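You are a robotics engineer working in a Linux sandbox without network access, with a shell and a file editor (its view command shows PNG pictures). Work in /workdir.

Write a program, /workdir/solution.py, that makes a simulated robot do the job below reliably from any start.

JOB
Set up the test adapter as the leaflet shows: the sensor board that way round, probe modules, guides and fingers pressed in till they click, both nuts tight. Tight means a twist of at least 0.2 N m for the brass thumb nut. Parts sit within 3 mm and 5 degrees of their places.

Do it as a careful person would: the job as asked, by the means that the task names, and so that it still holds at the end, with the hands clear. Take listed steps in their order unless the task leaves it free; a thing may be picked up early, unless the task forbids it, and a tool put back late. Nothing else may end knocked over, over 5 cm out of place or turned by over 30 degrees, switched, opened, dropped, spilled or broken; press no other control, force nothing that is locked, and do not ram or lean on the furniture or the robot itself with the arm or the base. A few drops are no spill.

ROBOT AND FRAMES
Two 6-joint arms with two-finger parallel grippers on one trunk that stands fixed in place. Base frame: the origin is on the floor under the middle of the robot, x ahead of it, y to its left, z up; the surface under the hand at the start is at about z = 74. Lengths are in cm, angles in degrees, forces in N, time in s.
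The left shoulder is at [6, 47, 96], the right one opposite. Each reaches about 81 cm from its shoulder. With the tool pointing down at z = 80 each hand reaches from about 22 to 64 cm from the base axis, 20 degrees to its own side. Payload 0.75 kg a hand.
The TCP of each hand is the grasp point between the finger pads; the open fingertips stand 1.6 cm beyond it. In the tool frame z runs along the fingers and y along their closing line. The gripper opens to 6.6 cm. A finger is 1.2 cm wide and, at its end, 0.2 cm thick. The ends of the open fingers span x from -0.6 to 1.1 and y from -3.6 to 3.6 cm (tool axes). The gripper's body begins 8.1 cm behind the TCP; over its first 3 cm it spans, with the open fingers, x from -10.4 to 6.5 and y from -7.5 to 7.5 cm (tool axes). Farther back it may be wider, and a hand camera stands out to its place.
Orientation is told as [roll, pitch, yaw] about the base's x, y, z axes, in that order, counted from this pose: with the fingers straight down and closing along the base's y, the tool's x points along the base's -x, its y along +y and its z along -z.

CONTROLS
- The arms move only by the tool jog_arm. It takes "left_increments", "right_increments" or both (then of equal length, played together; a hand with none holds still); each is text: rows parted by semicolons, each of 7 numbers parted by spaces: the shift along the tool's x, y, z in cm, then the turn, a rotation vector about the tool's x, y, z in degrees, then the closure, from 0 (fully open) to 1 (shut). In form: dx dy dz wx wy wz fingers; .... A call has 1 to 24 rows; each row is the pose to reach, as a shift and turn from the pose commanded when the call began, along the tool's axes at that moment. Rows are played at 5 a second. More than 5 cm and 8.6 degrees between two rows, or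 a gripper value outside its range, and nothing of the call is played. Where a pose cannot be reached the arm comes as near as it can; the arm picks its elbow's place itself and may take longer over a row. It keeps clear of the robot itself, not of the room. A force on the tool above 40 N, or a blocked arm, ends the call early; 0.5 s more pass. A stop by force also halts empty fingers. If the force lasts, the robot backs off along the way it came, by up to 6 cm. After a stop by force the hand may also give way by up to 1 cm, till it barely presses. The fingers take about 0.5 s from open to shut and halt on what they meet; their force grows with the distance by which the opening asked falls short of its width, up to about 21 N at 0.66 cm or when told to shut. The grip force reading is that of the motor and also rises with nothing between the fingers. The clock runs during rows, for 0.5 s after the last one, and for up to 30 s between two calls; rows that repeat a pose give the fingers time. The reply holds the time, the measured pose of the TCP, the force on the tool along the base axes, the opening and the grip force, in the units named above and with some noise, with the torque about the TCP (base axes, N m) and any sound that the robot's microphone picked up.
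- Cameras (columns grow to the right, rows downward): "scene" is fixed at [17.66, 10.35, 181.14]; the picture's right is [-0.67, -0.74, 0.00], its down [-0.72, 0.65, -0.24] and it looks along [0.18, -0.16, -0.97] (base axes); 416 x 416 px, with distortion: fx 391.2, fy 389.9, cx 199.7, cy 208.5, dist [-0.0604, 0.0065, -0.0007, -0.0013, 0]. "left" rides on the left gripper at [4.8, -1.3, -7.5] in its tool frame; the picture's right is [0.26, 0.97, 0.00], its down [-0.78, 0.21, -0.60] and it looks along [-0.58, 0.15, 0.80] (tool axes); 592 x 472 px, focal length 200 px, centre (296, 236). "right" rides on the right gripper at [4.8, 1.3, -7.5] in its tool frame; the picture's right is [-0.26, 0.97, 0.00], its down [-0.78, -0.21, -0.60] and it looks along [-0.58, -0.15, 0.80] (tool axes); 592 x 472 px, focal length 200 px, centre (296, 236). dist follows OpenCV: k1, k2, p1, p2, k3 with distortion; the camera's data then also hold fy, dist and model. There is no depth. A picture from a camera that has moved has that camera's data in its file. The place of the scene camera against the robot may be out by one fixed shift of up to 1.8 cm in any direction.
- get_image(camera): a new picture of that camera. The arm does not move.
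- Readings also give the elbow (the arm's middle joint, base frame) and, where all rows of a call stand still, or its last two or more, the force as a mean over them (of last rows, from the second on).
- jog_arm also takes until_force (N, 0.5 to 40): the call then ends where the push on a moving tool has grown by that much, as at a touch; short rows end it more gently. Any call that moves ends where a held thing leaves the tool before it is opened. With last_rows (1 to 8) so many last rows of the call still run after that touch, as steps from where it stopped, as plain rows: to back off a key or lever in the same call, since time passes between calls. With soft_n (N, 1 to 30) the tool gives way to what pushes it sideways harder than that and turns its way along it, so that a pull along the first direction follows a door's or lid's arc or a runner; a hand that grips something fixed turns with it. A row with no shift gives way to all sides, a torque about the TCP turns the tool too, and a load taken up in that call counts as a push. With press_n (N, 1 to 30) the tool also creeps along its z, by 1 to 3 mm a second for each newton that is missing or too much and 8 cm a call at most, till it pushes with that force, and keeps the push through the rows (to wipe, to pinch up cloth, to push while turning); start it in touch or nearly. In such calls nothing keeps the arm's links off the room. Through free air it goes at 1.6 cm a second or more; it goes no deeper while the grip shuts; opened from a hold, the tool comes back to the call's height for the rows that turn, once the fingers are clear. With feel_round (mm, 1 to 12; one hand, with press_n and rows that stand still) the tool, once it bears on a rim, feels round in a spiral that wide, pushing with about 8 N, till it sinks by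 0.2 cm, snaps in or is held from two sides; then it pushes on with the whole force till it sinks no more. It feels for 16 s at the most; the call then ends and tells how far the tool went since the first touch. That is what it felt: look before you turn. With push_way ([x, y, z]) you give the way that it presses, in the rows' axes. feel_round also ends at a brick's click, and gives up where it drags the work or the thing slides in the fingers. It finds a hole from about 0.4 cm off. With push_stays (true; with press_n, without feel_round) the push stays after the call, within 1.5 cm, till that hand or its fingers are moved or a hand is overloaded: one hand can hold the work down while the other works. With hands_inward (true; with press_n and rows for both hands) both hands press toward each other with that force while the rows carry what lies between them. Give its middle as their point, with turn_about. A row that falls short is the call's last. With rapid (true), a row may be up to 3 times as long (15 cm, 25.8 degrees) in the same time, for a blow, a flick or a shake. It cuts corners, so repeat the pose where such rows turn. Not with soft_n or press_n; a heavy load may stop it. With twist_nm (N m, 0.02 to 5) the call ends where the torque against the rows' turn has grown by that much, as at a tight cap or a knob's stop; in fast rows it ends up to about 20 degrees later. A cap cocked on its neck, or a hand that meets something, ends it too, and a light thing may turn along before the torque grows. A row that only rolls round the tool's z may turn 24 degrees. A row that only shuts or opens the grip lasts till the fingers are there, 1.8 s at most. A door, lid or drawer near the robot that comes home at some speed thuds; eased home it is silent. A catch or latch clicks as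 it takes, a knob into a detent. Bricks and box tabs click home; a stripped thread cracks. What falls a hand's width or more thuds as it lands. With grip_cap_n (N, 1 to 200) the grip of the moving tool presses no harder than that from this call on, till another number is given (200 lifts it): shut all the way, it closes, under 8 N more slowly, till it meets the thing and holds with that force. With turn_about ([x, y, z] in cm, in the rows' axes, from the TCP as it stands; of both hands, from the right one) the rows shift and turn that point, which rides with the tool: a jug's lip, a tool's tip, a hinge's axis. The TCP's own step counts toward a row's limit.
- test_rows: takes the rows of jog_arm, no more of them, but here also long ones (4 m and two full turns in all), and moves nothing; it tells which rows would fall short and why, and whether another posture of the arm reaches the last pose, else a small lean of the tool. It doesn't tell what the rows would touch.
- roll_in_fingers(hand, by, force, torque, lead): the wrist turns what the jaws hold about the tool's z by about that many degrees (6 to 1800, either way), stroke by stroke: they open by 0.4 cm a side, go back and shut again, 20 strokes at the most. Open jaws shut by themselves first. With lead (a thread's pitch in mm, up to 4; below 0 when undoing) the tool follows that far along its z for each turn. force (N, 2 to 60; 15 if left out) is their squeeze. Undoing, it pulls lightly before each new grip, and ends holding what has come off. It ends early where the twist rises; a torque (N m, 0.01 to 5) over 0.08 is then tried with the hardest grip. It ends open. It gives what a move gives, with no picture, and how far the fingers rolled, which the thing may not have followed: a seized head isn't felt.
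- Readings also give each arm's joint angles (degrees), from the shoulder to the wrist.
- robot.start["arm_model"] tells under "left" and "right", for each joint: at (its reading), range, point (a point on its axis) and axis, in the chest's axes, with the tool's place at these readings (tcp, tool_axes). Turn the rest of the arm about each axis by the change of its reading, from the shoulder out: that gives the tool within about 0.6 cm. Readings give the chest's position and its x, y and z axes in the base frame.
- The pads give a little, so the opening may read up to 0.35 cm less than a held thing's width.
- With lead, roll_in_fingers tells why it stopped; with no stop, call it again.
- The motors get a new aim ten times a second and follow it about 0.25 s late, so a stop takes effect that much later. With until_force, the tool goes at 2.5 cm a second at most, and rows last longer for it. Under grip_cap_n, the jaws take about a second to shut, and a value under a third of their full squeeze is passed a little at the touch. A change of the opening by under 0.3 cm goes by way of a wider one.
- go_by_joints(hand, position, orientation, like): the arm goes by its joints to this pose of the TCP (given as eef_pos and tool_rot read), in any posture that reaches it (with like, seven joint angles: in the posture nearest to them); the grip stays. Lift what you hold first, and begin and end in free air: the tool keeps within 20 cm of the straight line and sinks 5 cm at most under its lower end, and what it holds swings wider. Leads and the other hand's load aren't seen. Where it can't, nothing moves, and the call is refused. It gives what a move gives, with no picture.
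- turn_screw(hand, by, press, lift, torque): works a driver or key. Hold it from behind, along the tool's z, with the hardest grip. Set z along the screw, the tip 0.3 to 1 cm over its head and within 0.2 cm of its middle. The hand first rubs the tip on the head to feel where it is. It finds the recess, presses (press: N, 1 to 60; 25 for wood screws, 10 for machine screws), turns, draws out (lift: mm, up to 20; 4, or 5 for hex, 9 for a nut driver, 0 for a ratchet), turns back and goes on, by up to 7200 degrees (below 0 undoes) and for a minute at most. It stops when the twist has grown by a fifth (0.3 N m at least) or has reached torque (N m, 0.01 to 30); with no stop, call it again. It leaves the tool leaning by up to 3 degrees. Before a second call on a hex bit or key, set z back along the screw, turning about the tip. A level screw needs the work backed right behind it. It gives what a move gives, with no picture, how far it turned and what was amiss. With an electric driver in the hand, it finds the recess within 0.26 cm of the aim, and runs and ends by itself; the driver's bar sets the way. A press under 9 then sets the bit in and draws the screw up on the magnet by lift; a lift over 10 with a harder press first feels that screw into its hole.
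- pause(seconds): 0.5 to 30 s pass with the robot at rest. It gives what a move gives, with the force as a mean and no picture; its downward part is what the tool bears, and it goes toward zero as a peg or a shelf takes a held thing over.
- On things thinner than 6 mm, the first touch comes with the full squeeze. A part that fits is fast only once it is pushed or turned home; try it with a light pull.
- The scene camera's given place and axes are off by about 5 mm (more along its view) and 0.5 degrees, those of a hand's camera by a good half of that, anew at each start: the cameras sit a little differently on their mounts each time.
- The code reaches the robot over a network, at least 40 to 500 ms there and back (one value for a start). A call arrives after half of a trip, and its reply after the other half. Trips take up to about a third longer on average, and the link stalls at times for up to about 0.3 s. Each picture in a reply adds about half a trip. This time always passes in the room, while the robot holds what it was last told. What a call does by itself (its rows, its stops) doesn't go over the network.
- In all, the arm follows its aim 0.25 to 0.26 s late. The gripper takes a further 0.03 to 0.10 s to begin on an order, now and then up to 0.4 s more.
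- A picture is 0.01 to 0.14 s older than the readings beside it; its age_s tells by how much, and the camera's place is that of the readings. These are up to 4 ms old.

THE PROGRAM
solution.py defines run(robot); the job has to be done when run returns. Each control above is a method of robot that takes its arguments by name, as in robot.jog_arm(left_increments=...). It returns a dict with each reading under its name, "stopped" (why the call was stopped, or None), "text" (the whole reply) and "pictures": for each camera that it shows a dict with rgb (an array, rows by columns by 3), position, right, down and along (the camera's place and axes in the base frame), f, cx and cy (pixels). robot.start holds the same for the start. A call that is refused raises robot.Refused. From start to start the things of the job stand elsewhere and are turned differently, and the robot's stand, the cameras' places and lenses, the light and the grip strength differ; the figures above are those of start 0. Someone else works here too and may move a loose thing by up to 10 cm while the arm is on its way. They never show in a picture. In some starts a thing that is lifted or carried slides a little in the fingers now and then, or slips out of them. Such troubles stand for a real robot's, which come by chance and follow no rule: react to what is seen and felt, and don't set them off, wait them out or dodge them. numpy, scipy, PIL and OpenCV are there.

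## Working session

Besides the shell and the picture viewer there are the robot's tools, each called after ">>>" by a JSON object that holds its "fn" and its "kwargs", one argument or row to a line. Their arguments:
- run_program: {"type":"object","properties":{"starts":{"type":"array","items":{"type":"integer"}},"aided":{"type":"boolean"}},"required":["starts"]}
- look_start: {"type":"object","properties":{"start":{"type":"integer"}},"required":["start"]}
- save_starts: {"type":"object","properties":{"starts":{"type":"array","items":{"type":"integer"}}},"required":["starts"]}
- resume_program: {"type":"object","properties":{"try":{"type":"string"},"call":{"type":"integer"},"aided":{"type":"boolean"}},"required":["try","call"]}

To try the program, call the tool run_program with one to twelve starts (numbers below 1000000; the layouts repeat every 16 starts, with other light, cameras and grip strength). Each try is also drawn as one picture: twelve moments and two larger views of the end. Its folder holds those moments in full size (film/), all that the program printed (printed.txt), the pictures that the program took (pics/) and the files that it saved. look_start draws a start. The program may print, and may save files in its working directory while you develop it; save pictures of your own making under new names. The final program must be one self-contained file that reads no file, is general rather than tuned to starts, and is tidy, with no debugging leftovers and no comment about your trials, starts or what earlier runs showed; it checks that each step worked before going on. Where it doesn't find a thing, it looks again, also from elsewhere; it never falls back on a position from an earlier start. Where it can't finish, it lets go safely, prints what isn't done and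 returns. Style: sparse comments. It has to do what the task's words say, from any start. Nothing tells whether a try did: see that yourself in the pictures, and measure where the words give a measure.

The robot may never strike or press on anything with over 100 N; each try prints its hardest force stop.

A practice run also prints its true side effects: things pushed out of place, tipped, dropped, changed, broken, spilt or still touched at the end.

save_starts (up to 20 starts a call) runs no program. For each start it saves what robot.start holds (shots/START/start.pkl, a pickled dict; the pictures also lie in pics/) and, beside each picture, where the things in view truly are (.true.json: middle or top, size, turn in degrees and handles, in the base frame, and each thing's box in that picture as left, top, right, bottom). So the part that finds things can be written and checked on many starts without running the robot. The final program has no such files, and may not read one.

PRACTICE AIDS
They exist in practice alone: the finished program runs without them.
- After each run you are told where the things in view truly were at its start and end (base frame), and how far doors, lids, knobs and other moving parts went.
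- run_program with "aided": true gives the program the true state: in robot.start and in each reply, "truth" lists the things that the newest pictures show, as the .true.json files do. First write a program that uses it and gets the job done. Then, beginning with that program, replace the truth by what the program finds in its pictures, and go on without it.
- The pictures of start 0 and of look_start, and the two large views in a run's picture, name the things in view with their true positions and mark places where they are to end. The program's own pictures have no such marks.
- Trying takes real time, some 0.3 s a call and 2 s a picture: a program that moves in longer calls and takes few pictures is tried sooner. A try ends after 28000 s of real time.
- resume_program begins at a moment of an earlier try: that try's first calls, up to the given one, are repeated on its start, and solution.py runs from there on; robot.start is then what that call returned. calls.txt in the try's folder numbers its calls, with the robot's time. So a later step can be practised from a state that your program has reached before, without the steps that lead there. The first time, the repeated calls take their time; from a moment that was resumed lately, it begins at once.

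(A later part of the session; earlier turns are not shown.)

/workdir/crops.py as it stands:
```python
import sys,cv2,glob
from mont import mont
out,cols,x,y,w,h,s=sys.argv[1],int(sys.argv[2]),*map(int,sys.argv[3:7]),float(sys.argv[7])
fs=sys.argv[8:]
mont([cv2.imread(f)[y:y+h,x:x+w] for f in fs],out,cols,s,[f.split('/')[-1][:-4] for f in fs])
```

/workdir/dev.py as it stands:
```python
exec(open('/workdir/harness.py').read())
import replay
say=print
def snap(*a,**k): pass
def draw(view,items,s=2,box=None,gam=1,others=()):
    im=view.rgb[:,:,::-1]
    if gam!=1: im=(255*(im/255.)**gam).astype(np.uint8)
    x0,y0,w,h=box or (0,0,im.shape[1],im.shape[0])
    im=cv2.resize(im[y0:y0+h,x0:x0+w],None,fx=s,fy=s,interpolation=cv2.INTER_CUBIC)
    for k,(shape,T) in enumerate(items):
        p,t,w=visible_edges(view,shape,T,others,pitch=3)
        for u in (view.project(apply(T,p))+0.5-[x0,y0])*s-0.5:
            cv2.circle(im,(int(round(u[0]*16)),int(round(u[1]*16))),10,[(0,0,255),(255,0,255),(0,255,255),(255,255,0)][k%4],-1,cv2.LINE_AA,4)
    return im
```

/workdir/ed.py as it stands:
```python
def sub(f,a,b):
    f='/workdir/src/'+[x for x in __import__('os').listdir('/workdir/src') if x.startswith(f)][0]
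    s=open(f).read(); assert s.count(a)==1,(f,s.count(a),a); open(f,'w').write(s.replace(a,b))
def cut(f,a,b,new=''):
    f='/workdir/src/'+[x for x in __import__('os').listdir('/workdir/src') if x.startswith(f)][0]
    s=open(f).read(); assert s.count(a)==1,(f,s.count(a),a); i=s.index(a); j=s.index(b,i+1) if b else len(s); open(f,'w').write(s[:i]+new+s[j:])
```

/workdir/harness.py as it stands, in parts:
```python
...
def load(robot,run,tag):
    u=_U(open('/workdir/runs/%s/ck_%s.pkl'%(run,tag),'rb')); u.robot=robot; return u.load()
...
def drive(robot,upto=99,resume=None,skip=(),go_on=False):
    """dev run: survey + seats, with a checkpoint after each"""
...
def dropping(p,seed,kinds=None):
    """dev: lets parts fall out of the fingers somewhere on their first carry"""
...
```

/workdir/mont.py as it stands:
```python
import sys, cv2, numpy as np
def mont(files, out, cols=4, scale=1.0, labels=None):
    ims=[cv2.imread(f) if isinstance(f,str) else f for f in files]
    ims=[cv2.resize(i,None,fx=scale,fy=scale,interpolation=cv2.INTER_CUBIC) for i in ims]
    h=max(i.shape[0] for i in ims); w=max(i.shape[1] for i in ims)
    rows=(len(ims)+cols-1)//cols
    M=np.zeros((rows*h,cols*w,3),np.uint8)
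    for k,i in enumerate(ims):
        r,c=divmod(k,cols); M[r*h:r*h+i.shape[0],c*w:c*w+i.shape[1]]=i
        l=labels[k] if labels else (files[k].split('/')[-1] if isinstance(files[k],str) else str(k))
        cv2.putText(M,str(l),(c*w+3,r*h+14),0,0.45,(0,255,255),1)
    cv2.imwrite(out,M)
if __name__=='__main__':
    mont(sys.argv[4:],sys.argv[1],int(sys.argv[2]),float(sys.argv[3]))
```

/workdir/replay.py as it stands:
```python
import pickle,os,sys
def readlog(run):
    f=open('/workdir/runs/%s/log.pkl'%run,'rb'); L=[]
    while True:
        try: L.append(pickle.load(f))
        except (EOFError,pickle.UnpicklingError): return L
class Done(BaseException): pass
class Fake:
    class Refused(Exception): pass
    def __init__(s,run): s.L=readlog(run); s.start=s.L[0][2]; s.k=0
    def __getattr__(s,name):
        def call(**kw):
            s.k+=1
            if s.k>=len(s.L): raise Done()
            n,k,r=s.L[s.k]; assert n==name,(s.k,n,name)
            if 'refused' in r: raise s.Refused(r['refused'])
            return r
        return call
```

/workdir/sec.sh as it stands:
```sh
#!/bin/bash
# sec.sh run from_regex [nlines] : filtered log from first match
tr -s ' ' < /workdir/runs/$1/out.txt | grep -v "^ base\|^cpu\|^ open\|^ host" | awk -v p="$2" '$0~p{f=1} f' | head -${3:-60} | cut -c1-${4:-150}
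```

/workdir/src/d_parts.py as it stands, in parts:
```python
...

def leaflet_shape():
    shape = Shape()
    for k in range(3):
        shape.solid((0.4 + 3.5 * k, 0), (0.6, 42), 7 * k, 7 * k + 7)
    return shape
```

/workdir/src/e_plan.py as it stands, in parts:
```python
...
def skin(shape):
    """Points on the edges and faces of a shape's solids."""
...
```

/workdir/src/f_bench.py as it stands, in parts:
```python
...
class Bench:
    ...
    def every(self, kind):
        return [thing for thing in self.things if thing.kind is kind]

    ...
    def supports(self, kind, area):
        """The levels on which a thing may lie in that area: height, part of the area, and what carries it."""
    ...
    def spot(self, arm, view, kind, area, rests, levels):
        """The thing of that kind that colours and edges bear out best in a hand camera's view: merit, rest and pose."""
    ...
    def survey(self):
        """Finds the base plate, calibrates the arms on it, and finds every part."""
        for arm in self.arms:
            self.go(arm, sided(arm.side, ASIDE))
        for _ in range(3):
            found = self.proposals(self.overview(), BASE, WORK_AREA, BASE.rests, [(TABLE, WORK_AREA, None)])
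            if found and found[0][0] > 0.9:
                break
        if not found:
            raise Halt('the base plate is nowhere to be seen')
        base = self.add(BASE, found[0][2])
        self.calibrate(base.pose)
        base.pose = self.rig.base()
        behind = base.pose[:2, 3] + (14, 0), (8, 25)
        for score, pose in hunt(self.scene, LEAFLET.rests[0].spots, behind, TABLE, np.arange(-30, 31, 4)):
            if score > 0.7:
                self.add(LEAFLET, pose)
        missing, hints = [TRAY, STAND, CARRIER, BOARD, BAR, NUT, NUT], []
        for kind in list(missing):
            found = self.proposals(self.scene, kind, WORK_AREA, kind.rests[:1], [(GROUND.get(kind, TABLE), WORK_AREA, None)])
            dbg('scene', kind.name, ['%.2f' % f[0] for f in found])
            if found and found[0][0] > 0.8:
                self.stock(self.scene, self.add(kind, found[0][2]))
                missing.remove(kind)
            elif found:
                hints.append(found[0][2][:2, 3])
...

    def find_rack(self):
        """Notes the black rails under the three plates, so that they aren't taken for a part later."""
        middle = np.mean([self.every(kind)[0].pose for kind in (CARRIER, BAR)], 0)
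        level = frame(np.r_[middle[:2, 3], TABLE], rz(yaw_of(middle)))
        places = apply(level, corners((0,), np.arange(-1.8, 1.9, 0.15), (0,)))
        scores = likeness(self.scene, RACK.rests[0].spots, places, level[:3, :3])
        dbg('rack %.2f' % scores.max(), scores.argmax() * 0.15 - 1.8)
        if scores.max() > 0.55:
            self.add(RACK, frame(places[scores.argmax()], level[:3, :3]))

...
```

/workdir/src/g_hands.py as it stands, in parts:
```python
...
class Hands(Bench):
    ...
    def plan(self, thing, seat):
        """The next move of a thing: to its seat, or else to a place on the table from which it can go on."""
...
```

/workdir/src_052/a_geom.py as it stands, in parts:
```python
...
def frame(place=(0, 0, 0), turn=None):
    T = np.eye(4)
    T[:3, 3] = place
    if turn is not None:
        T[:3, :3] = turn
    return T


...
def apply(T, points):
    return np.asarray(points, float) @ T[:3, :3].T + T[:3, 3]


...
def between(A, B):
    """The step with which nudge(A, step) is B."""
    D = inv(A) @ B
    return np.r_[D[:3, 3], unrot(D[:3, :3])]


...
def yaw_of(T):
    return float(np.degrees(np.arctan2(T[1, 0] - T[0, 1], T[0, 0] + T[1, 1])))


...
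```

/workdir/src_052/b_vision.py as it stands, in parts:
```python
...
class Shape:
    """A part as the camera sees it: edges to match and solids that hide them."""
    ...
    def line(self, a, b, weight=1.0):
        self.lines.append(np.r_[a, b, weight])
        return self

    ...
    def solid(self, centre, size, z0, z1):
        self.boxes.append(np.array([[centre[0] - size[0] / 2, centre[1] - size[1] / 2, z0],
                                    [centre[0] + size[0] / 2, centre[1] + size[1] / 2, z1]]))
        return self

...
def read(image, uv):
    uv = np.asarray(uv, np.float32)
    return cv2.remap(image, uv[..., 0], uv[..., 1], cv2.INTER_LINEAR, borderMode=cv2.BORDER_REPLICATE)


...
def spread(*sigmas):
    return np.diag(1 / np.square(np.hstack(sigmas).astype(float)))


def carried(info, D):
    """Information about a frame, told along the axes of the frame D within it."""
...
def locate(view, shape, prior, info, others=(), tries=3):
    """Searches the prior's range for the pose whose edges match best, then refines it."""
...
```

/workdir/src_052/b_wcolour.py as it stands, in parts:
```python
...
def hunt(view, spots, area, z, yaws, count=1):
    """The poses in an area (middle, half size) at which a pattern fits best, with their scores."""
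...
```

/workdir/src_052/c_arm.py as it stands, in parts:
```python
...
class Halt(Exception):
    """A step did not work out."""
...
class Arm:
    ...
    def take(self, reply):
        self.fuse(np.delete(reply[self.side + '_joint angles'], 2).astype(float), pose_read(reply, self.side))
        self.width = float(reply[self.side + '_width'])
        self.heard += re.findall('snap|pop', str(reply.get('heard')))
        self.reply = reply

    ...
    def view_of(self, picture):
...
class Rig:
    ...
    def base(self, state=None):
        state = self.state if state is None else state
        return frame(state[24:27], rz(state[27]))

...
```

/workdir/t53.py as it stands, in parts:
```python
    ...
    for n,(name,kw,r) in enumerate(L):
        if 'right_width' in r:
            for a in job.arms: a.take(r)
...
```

```bash
cd /workdir; cat > t57.py <<'E'
exec(open('dev.py').read())
import sys
run,a,b=sys.argv[1],int(sys.argv[2]),int(sys.argv[3]); L=replay.readlog(run)
for n in range(a,b+1):
    name,kw,r=L[n]
    s='left' if 'left_increments' in kw or kw.get('hand')=='left' or kw.get('camera')=='left' else 'right'
    if s+'_eef_pos' not in r: print(n,name,kw); continue
    rows=kw.get(s+'_increments','').split(';')
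    print(n,name,s,len(rows),np.array(rows[-1].split(),float) if rows[-1] else '','->',r[s+'_eef_pos'],r[s+'_tool_rot'],'F',r[s+'_ft_force'],'w',r[s+'_width'],'q',r[s+'_joint angles'][3],r.get('heard',''),(r['stopped'] or '')[:40])
    if len(sys.argv)>4 and n==int(sys.argv[4]): print(np.array([x.split() for x in rows],float))
E
python3 t57.py 053_start52 682 693 690; python3 t57.py 053_start62 659 668 665;  python3 crops.py v/a.png 2 0 0 832 832 0.7 runs/053_start59/s/000_scene.jpg runs/053_start48/s/000_scene.jpg
```

```text
682 jog_arm right 7 [ 3.93 -0.56  2.43  0.29  2.29  0.39  1.  ] -> [57.47, 4.94, 86.98] [0.4, -50.7, 47.5] F [-12.1, -10.1, 4.1] w 2.3 q 46.0  
683 jog_arm right 5 [-3.83  0.57 -2.59 -0.29 -2.29 -0.39  1.  ] -> [57.41, 5.19, 88.68] [0.2, -50.9, 47.9] F [-0.6, 0.0, -4.1] w 2.3 q 44.6  
684 jog_arm right 7 [ 3.81 -0.55  2.43  0.22  2.04  0.71  1.  ] -> [57.62, 5.1, 87.2] [0.7, -51.4, 47.3] F [-0.2, 0.9, 2.1] w 2.3 q 45.7  
685 jog_arm right 5 [-3.71  0.59 -2.56 -0.22 -2.04 -0.71  1.  ] -> [57.38, 5.2, 88.51] [0.1, -50.8, 48.0] F [0.6, 0.4, -5.9] w 2.3 q 44.6  
686 jog_arm right 6 [ 3.75 -0.56  2.4   0.27  2.02  0.71  1.  ] -> [57.64, 5.07, 86.92] [0.6, -51.0, 47.0] F [-3.3, -2.5, 2.2] w 2.3 q 45.2  
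687 jog_arm right 4 [ 0.6  -0.    0.47 -0.01  0.   -0.    1.  ] -> [57.8, 5.1, 86.87] [0.3, -51.7, 47.2] F [-0.9, -0.7, 6.3] w 2.3 q 45.4  
688 jog_arm right 2 [ 0.8   0.07  0.33 -0.05  1.2  -0.04  1.  ] -> [57.79, 5.08, 86.84] [0.5, -51.5, 47.0] F [-11.0, -11.7, 7.9] w 2.3 q 45.3  
689 get_image {'camera': 'right'}
690 jog_arm right 5 [-4.77  0.56 -3.49 -0.36 -6.59 -0.39  1.  ] -> [57.57, 4.91, 85.95] [0.6, -52.5, 47.2] F [-5.1, -2.6, -4.2] w 2.3 q 48.5  stopped in row 5 (right hand): the force
[[-3.08  0.13 -1.78  0.   -3.15  0.12  1.  ]
 [-3.81  0.3  -2.46 -0.16 -4.48 -0.07  1.  ]
 [-4.33  0.44 -3.   -0.28 -5.62 -0.24  1.  ]
 [-4.62  0.52 -3.33 -0.34 -6.27 -0.34  1.  ]
 [-4.77  0.56 -3.49 -0.36 -6.59 -0.39  1.  ]]
691 pause right 1  -> [57.57, 4.9, 85.97] [0.7, -52.3, 47.2] F [-6.2, -5.8, -0.3] w 2.3 q 48.4  
692 go_by_joints right 1  -> [57.57, 4.89, 85.97] [0.7, -52.3, 47.2] F [-2.0, -1.2, -3.3] w 2.3 q 48.3  
693 jog_arm right 5 [-2.98  0.05 -1.99  0.02 -1.17 -0.06  1.  ] -> [57.5, 4.78, 86.54] [0.7, -51.6, 47.0] F [15.2, 15.4, -12.9] w 2.3 q 48.1  
659 jog_arm left 15 [ -6.31 -36.86   6.03  -6.22  -6.38  36.93   0.44] -> [44.17, 25.95, 93.23] [12.5, -5.6, -14.2] F [-6.8, 4.1, 0.1] w 3.75 q 91.8  
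660 jog_arm left 14 [-17.46 -17.76   2.84   7.93 -24.86 -11.58   0.44] -> [58.34, 5.24, 88.38] [2.0, -31.6, -5.2] F [-9.2, 9.3, 0.4] w 3.75 q 30.8  
661 get_image {'camera': 'left'}
662 jog_arm left 8 [-1.28 -0.43 -2.58  1.23 -0.67  0.09  0.44] -> [57.92, 4.87, 89.3] [1.9, -31.1, -5.7] F [4.4, -5.5, -2.9] w 3.75 q 28.7  
663 jog_arm left 12 [ 0.87  0.68  2.1  -0.9   0.02 -0.57  0.44] -> [58.26, 5.36, 87.59] [1.9, -31.4, -5.3] F [6.9, -6.8, -1.6] w 3.75 q 33.4  
664 jog_arm left 10 [ 0.91 -0.07  1.46  0.05 -0.    0.07  0.44] -> [58.49, 5.3, 86.85] [1.2, -32.2, -4.9] F [7.2, -9.0, 1.8] w 3.75 q 35.4  
665 jog_arm left 15 [ 1.13  0.11  1.37 36.86  1.18 60.68  1.  ] -> [58.54, 5.45, 86.17] [1.7, -30.6, -76.1] F [-12.3, 7.9, 3.8] w 0.0 q 34.6  
[[ 0.    0.    0.    0.    0.    0.    1.  ]
 [ 0.    0.    0.    0.    0.    0.    1.  ]
 [ 0.18 -0.13  0.02  3.97  0.43  6.6   1.  ]
 [ 0.22 -0.11  0.06  7.61  0.38 12.64  1.  ]
 [ 0.24 -0.08  0.09 11.25  0.33 18.67  1.  ]
 [ 0.26 -0.06  0.12 14.88  0.28 24.69  1.  ]
 [ 1.09 -0.01  1.3  18.22  1.43 30.91  1.  ]
 [ 1.11  0.    1.32 21.96  1.4  36.89  1.  ]
 [ 1.12  0.02  1.33 25.71  1.36 42.85  1.  ]
 [ 1.13  0.05  1.35 29.44  1.31 48.81  1.  ]
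 [ 1.13  0.08  1.36 33.16  1.25 54.75  1.  ]
 [ 1.13  0.11  1.37 36.86  1.18 60.68  1.  ]
 [ 1.13  0.11  1.37 36.86  1.18 60.68  1.  ]
 [ 1.13  0.11  1.37 36.86  1.18 60.68  1.  ]
 [ 1.13  0.11  1.37 36.86  1.18 60.68  1.  ]]
666 pause right 1  -> [23.61, -56.56, 99.97] [-2.5, -4.1, -26.3] F [1.3, -0.3, -0.8] w 3.96 q 131.3  
667 jog_arm left 7 [-2.16  0.57 -3.47 -1.7  -1.59  0.44  1.  ] -> [58.67, 5.46, 87.64] [1.7, -30.3, -75.6] F [14.6, -9.2, -2.6] w 0.0 q 31.1  
668 get_image {'camera': 'left'}
```

View /workdir/v/a.png

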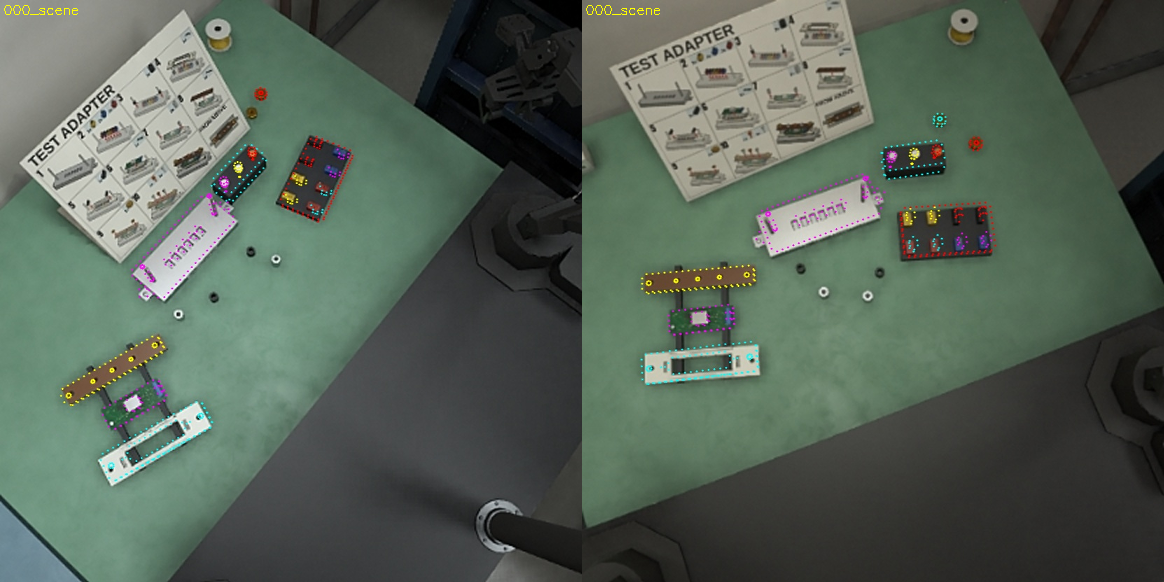

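```bash
cd /workdir; python3 crops.py v/a.png 3 200 100 800 640 0.6 runs/053_start59/s/117_* runs/053_start59/s/119_* runs/053_start59/s/120_* runs/053_start59/s/122_* runs/053_start59/s/123_* runs/053_start59/s/135_*; for r in runs/053_* runs/043_* runs/051_*; do grep -h "^found leaflet" $r/out.txt; done
```

```text
found leaflet [71.83  1.04 74.  ] 4.0
found leaflet [70.86 -7.83 74.  ] -5.0
found leaflet [70.21 -7.15 74.  ] -0.2
found leaflet [72.17 -4.27 74.  ] 2.6
found leaflet [68.73 12.96 74.  ] -13.4
found leaflet [ 65.63 -14.22  74.  ] 0.2
found leaflet [68.76 -3.74 74.  ] -1.4
found leaflet [70.14 -0.25 74.  ] -8.8
found leaflet [71.92 -0.32 74.  ] 4.4
found leaflet [73.52 -9.85 74.  ] -0.2
found leaflet [70.63 -7.85 74.  ] -0.2
found leaflet [68.55  2.13 74.  ] -6.0
found leaflet [72.92 -5.62 74.  ] 3.2
found leaflet [71.79 -7.13 74.  ] 2.4
found leaflet [70.47 -3.29 74.  ] -6.6
found leaflet [72.17  0.46 74.  ] 3.8
found leaflet [67.89  3.53 74.  ] 3.0
found leaflet [73.98 -6.25 74.  ] -1.0
found leaflet [68.28  0.64 74.  ] -6.0
```

View /workdir/v/a.png

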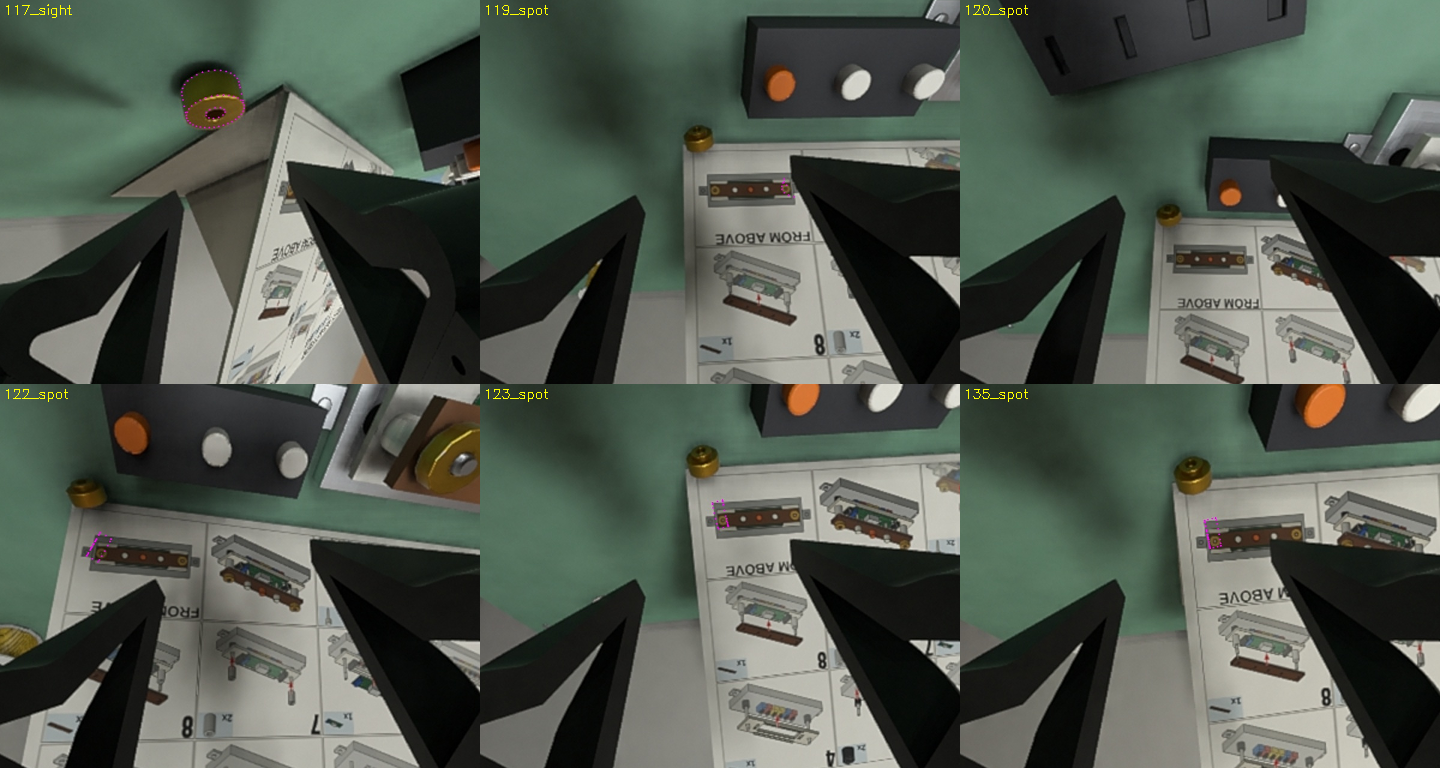

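```bash
cd /workdir; cat > t58.py <<'E'
exec(open('dev.py').read())
def dbg(*a): pass
import glob
card=Shape()
for a,b in (((0,-21,0),(0,21,0)),((0,-21,0),(0,-21,29.7)),((0,21,0),(0,21,29.7)),((0,-21,29.7),(0,21,29.7))): card.line(a,b)
ims=[]
for d in sorted(glob.glob('runs/053_start*')+glob.glob('runs/051_start*')):
    run=d[5:]; job,seats=load(None,run,'survey'); P=job.every(LEAFLET)[0].pose
    v=job.scene; v.light = cv2.GaussianBlur((v.rgb.astype(np.float32) / 255) ** 2.2, (0, 0), 0.6)
    T=P@frame(turn=ry(27))
    f=locate(v,card,T,carried(spread(1,1.2,.05,.1,5,2),frame(turn=ry(27))))
    print(run,'%.2f'%f.share,gap(P,f.pose),between(P,f.pose))
    ims.append(draw(v,[(card,f.pose)],1)[:300,:330])
cv2.imwrite('v/a.png',np.vstack([np.hstack(ims[i:i+4]) for i in range(0,12,4)]))
E
python3 t58.py
```

```text
051_start32 0.86 [ 1.29 -1.03 -0.1  -2.18 32.11  0.16] [ 1.22 -1.12 -0.1  -0.05 32.18  0.16]
051_start33 0.98 [ 1.2   1.12 -0.09 -1.64 31.58 -0.04] [ 1.26  1.06 -0.09  0.02 31.62 -0.04]
051_start35 0.92 [ 1.04 -1.98 -0.09  0.49 32.17  0.27] [ 1.08 -1.96 -0.09 -0.07 32.17  0.27]
051_start37 0.81 [ 1.06 -0.21 -0.1   3.43 32.4  -0.11] [ 1.08 -0.1  -0.1   0.03 32.58 -0.11]
053_start48 0.94 [ 1.24 -1.4  -0.08 -2.28 31.88  0.16] [ 1.14 -1.48 -0.08 -0.05 31.97  0.16]
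053_start50 0.83 [ 1.06 -0.85 -0.06  2.66 30.15 -0.12] [ 1.13 -0.76 -0.06  0.03 30.26 -0.12]
053_start52 0.86 [ 1.28 -1.35 -0.11  0.14 31.95 -0.13] [ 1.29 -1.35 -0.11  0.03 31.95 -0.13]
053_start55 0.84 [ 1.2  -0.82 -0.11 -1.39 32.61 -0.36] [ 1.16 -0.87 -0.11  0.09 32.64 -0.36]
053_start58 0.85 [ 0.78 -2.14 -0.11  7.64 31.27 -0.73] [ 1.25 -1.9  -0.11  0.19 32.19 -0.73]
053_start59 0.96 [ 1.09  0.64 -0.08 -0.03 30.89 -0.26] [ 1.09  0.63 -0.08  0.08 30.89 -0.26]
053_start62 0.93 [ 1.18 -1.78 -0.09  0.78 31.7  -0.08] [ 1.23 -1.75 -0.09  0.01 31.71 -0.08]
053_start63 0.98 [ 0.84 -2.2  -0.09  4.7  30.96  0.41] [ 1.17 -2.04 -0.09 -0.09 31.32  0.41]
```

View /workdir/v/a.png

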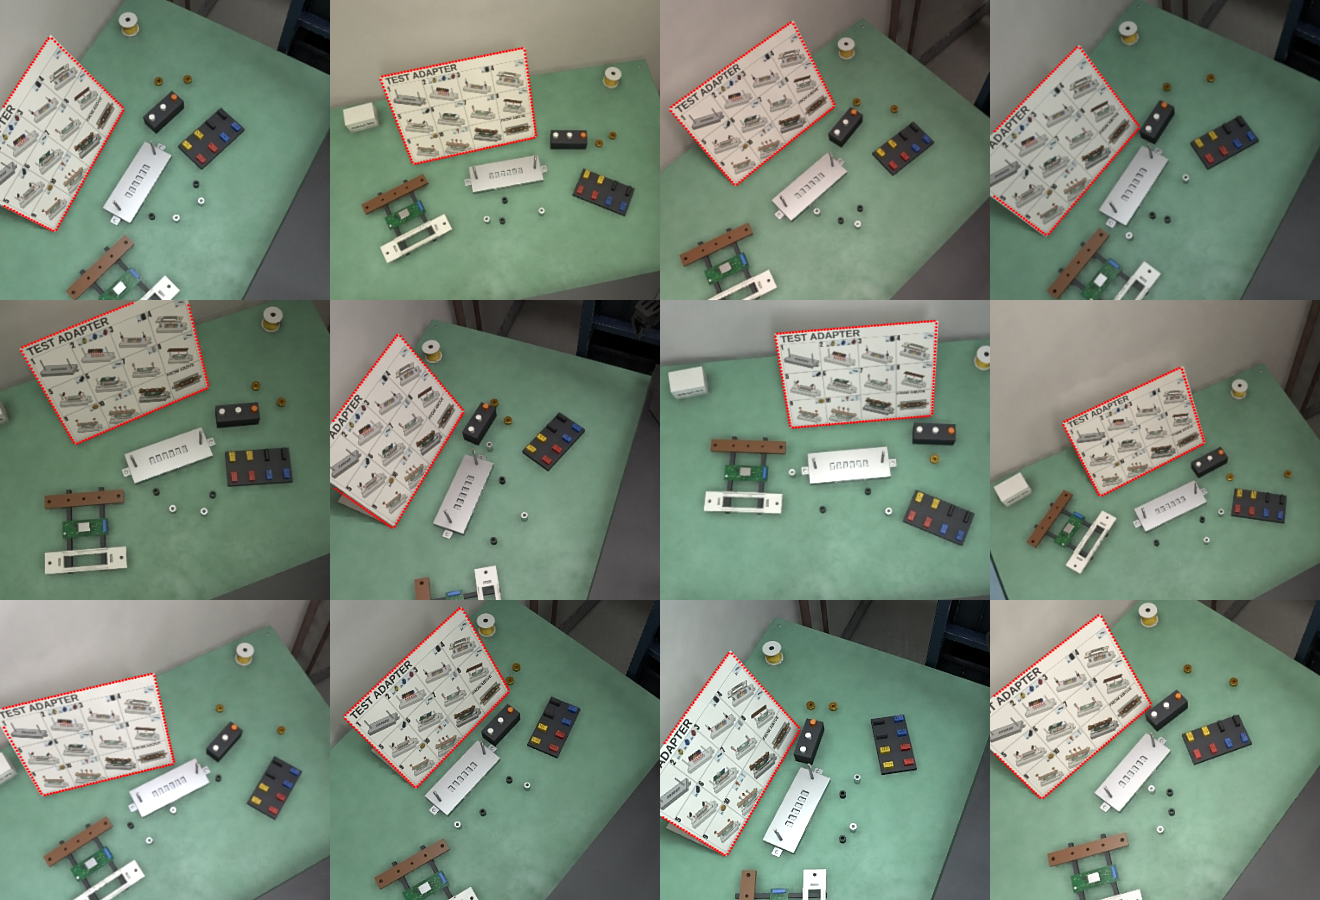

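```bash
cd /workdir; cat > e18.py <<'E'
exec(open('ed.py').read())
cut('d','''def leaflet_shape():''',None,'''def leaflet_shape():
    shape, outline = Shape().solid((0.35, 0), (0.7, 42), 0, 29.7), ((0, -21, 0), (0, 21, 0), (0, 21, 29.7), (0, -21, 29.7))
    for k in range(4):
        shape.line(outline[k], outline[k - 1])
    return shape
''')
cut('f','''        behind = base.pose[:2, 3] + (14, 0), (8, 25)''','''        missing, hints =''','''        self.find_leaflet(base.pose)
''')
sub('f','''    def find_rack(self):''','''    def find_leaflet(self, base):
        """Notes the card that leans back behind the base plate."""
        behind, lean = (base[:2, 3] + (14, 0), (8, 25)), frame(turn=ry(32))
        for score, level in hunt(self.scene, LEAFLET.rests[0].spots, behind, TABLE, np.arange(-30, 31, 4)):
            fit = locate(self.scene, LEAFLET.shape, level @ frame((1, 0, 0)) @ lean, carried(spread(0.6, 1.5, 0.05, 0.1, 2, 2), lean))
            dbg('leaflet %.2f %.2f' % (score, fit.share))
            if score > 0.7 or fit.share > 0.6:
                self.add(LEAFLET, fit.pose if fit.share > 0.6 else level @ lean)

    def find_rack(self):''')
sub('g','''        if not found:
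            raise Halt('no grip gets''','''        if not found:
            thing.astray = True
            self.misses.append((thing.rest, thing.pose))
            raise Halt('no grip gets''')
E
python3 e18.py; cat > t59.py <<'E'
exec(open('dev.py').read())
run='053_start59'; L=replay.readlog(run); job,seats=load(None,run,'s15')
job.things=[t for t in job.things if t.kind is not LEAFLET]; v=job.scene; v.light=cv2.GaussianBlur((v.rgb.astype(np.float32) / 255) ** 2.2, (0, 0), 0.6)
job.find_leaflet(job.rig.base())
th=[t for t in job.every(NUT) if not t.done][0]; th.astray=True
def dbg(*a): pass
for n,(name,kw,r) in enumerate(L[:700]):
    if n<674: continue
    if 'right_width' in r:
        for a in job.arms: a.take(r)
    if name=='get_image':
        arm=job.arms[kw['camera']=='right']; v=arm.view_of(r['pictures'][arm.side]); area=((66,-33),(14,14))
        m,rest,pose=job.spot(arm,v,NUT,area,NUT.rests,job.supports(NUT,area))
        print(n,'%.2f'%m,rest and (NUT.rests.index(rest),apply(pose,skin(NUT.shape).mean(0)),yaw_of(pose@inv(rest.pose))))
        if m>1.5: th.rest,th.pose=rest,pose
th.astray=False
def dbg(*a): print(*[x for x in a if x is not None])
h=job.plan(th,seats[16]); print(h.arm.side,h.rough)
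E
python3 t59.py
```

```text
leaflet 0.91 0.96
found leaflet [ 66.68 -13.56  74.  ] -0.0
680 2.02 (1, array([ 66.43, -32.72,  75.25]), 101.56268806514453)
683 1.99 (1, array([ 66.82, -32.73,  75.25]), -76.81078146463811)
686 2.02 (1, array([ 66.47, -32.68,  75.25]), 97.98445687979986)
689 1.92 (1, array([ 66.4 , -32.76,  75.25]), 101.48111065666541)
692 1.92 (1, array([ 66.84, -32.75,  75.25]), -79.33326075726808)
695 2.04 (1, array([ 66.37, -32.73,  75.25]), 97.77400550499695)
698 0.00 None
plan nut direct inf
  staged 1 right 270 20 0 [ 41.59 -20.35  75.25] 120

right False
```

```bash
cd /workdir; ./sec.sh 053_start52 "===== sensor board" 62 170; echo; ./sec.sh 053_start59 "===== sensor board" 50 170 | grep -A12 -B6 pop
```

```text
===== sensor board [0. 0. 2.6] attempt 0 call 387
plan sensor board direct 3.65 ('left', -38.6, 43)
go left [57.75 26.17 81.56] floor 81.0 least 1.00 wanted 0.90 12
sight sensor board share 0.80 n 156 tint 0.74 [ 0.68 -0.34 0.02 0.03 -0.07 -0.64] #73
 hover [0.04 0.19 2.01] slant 0.18 3.5
 hover [0.01 0.02 1.88] slant 0.18 3.5
grip 3.69 of 3.84 [-0.05 0.16 -0.09 0.23 -0.11 0.5 ]
 held 0.65 0.76 n 119 [-0.25 -0. 0.02 0.44 0.17 0.28] 3.69 #74
go left [57.68 -3.49 84.15] floor 86.0 least 1.36 wanted 1.00 27
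 held 0.76 0.76 n 118 [-0.25 -0.01 0.03 0.47 0.23 0.35] 3.69 #75
 hover [-0.17 0.1 0.05] slant 0.05 3.6
 hover [-0.02 0.11 0.38] slant 0.05 2.2
 hover [-0.03 -0.04 0.36] slant 0.05 1.1
 << 408 jog_arm None heard: pop
land (0, 0) [ 0.19 -0.05 0.09] 4.4 [-0.41 -0.21 0.15]
 << 409 jog_arm None heard: pop
 push 4 0 [ 0.04 -0.02 -0.6 ] 4.6
 held 0.66 0.66 n 97 [-0.16 -0.02 0.02 4.49 -0.4 5.17] 3.67 #76
 seen [-0.03 0.12 -0.71] lean 0.5
 lower 0.00 [-0.03 0.03 0.12 0.03 0.2 -0.2 ] [-8.5, 9.6, 2.1]
 release 5.24 5.26
examine ['0.77', '0.76', '0.78'] 65 tint 0.46 [ 0.03 -0.05 0.02 0.85 -0.62 0.11] ['pop', 'pop'] #77
===== secure guide [0. 6.83 2.6 ] attempt 0 call 414
press left 2.18 0 39
go left [57.94 2.9 84.53] floor 81.0 least 1.00 wanted 0.90 9
examine ['0.75', '0.75', '0.72', '0.69', '0.53', '0.31', '0.58', '0.59'] 32 tint 1.00 [ 0.02 0.01 0.12 2.13 0.11 -0.74] [] #78
 hover [-0.01 -0.05 0.72] slant 0.02 2.3
 touch [ 0.12 -0.09 -0.01 -0.37 -0.31 0.03] [3.9, -4.1, 3.5]
 << 421 jog_arm None heard: snap
 bear 4 0 [-0.04 -0.02 -0.09] [-9.7, 10.9, 8.1]
===== secure guide [ 0. -6.83 2.6 ] attempt 0 call 424
press right 2.30 -15 31
go left [ 24. 56. 100.] floor 86.0 least 0.67 wanted 0.29 26
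go right [ 58.26 -10.76 84.55] floor 86.0 least 1.00 wanted 0.90 24
examine ['0.72', '0.70', '0.67', '0.48', '0.37', '0.44', '0.59', '0.45'] 34 tint 1.00 [ 0.02 -0.05 0.09 1.85 -0.24 -0. ] [] #79
 hover [-0.1 -0.08 0.51] slant 0.01 4.5
 hover [-0.07 -0.03 0.66] slant 0.01 2.8
 touch [ 0.04 -0.08 -0.08 0.15 0.16 0.06] [-1.8, -0.8, 3.4]
 << 436 jog_arm None heard: snap
 bear 4 0 [-0.03 -0. -0.15] [-5.7, -5.8, 8.9]
 widen higher 0.09557486595597775 1.4530226931105756
go right [ 57.52 -10.79 88. ] floor 0.0 least 1.00 wanted 0.90 3
CHECKPOINT s11 call 440 t 763.5
===== tall sleeve [ 0. -9.5 2.6] attempt 0 call 440
plan tall sleeve direct 0.63 ('right', 0, 15)
go right [ 43.58 -13.56 81.19] floor 81.0 least 1.00 wanted 0.90 17
sight tall sleeve share 0.78 n 38 tint 0.91 [0.04 0.01 0. 0. 0. 0. ] #80
 hover [-0.02 0.06 1.76] slant 0.08 2.5
grip 1.71 of 1.76 [-0.01 -0.05 -0.08 0.16 0.12 -0.41]
 held 0.63 0.63 n 30 [-0.07 0.01 -0.11 0.03 0.07 -0.01] 1.71 #81
go right [ 58.38 -13.4 89.66] floor 81.0 least 1.17 wanted 1.00 14
 held 0.79 0.79 n 38 [-0.05 0.01 -0.11 0.03 -0.5 -0.01] 1.71 #82
 hover [ 0.03 -0.12 0.31] slant 0.00 2.7
 hover [0.06 0.06 1.13] slant 0.00 1.0
land (0, 0) [ 0.01 0.06 -0.31] 1.5 [-0.08 -0.59 0.15]
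 push 4 0 [-0.14 -0.05 -0.99] 3.3
 held 0.80 0.80 n 38 [-0.05 0.02 -0.12 0.01 -0.5 -0. ] 1.71 #83
 seen [-0.12 -0.07 -1.03] lean 0.2
 lower 3.21 [-0.14 -0.03 2.85 0.11 0.09 0.1 ] [-7.1, -4.9, 0.6]
 lower 1.66 [-0.14 -0.09 1.51 -0.03 0.14 0.15] [-6.9, -5.1, 3.0]
 lower 0.10 [-0.05 -0.01 0.08 -0.06 0.03 0.11] [1.2, -0.5, 6.7]
 release 3.16 3.16

 held 0.57 0.57 n 93 [-0.01 -0. -0.02 0.16 -1.03 0.24] 3.73 #88
 hover [-0.21 0.1 -0.08] slant 0.04 1.6
 hover [-0.27 0.13 -0.42] slant 0.04 -0.7
 hover [-0.22 -0.01 0.29] slant 0.04 1.8
 hover [0.05 0.11 0.36] slant 0.04 1.5
land (0, 0) [ 0.12 0.05 -0.29] 2.9 [-0.02 0.2 0.07]
 << 427 jog_arm None heard: pop
 push 4 0 [-0.14 0.24 -1.12] 3.6
 held 0.57 0.57 n 44 [-0.05 -0.01 -0.05 0.53 -0.83 0.8 ] 3.73 #89
 seen [-0.18 0.19 -1.05] lean 1.3
 lower 0.00 [-0.04 -0.02 0.17 0.01 0.05 0.08] [10.7, -11.7, -4.0]
 release 5.24 5.17
examine ['0.74', '0.73', '0.71'] 63 tint 0.42 [-0.01 -0.08 -0.04 0.42 0.08 0.22] ['pop'] #90
===== secure guide [0. 6.83 2.6 ] attempt 0 call 432
press left 2.13 0 39
go left [58.22 3.23 84.54] floor 81.0 least 1.00 wanted 0.90 12
examine ['0.70', '0.70', '0.63', '0.60', '0.53', '0.38', '0.59', '0.50'] 27 tint 1.00 [0.02 0.01 0.02 0.27 1.3 0.08] [] #91
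 hover [-0.1 0.11 -0.03] slant 0.03 0.5
 hover [-0.01 -0.02 0.59] slant 0.03 1.6
 touch [-0.01 -0. 0.13 -0.14 0.08 0.03] [2.9, -3.5, 1.8]
 << 441 jog_arm None heard: snap
 bear 4 0 [-0.01 0.04 -0.22] [-1.0, 2.2, 5.3]
CHECKPOINT s11 call 444 t 757.4
===== tall sleeve [ 0. -9.5 2.6] attempt 0 call 444
plan tall sleeve direct 0.65 ('right', 0, 19)
```

```bash
cd /workdir; cat > exp.py <<'E'
ATTEMPTS=9
def run(robot):
    seed=int(abs(robot.start['right_eef_pos'][0])*1000+abs(robot.start['left_eef_pos'][1])*100)
    kinds=[(GUIDE,TALL_SLEEVE,NUT),(BAR,NUT,WHITE_PIN,ORANGE_PIN),(BOARD,TALL_SLEEVE,WHITE_PIN,ORANGE_PIN)][seed%3]
    dropping(.6,seed,kinds); drive(robot,go_on=True)
E
```

```text
(no output)
```

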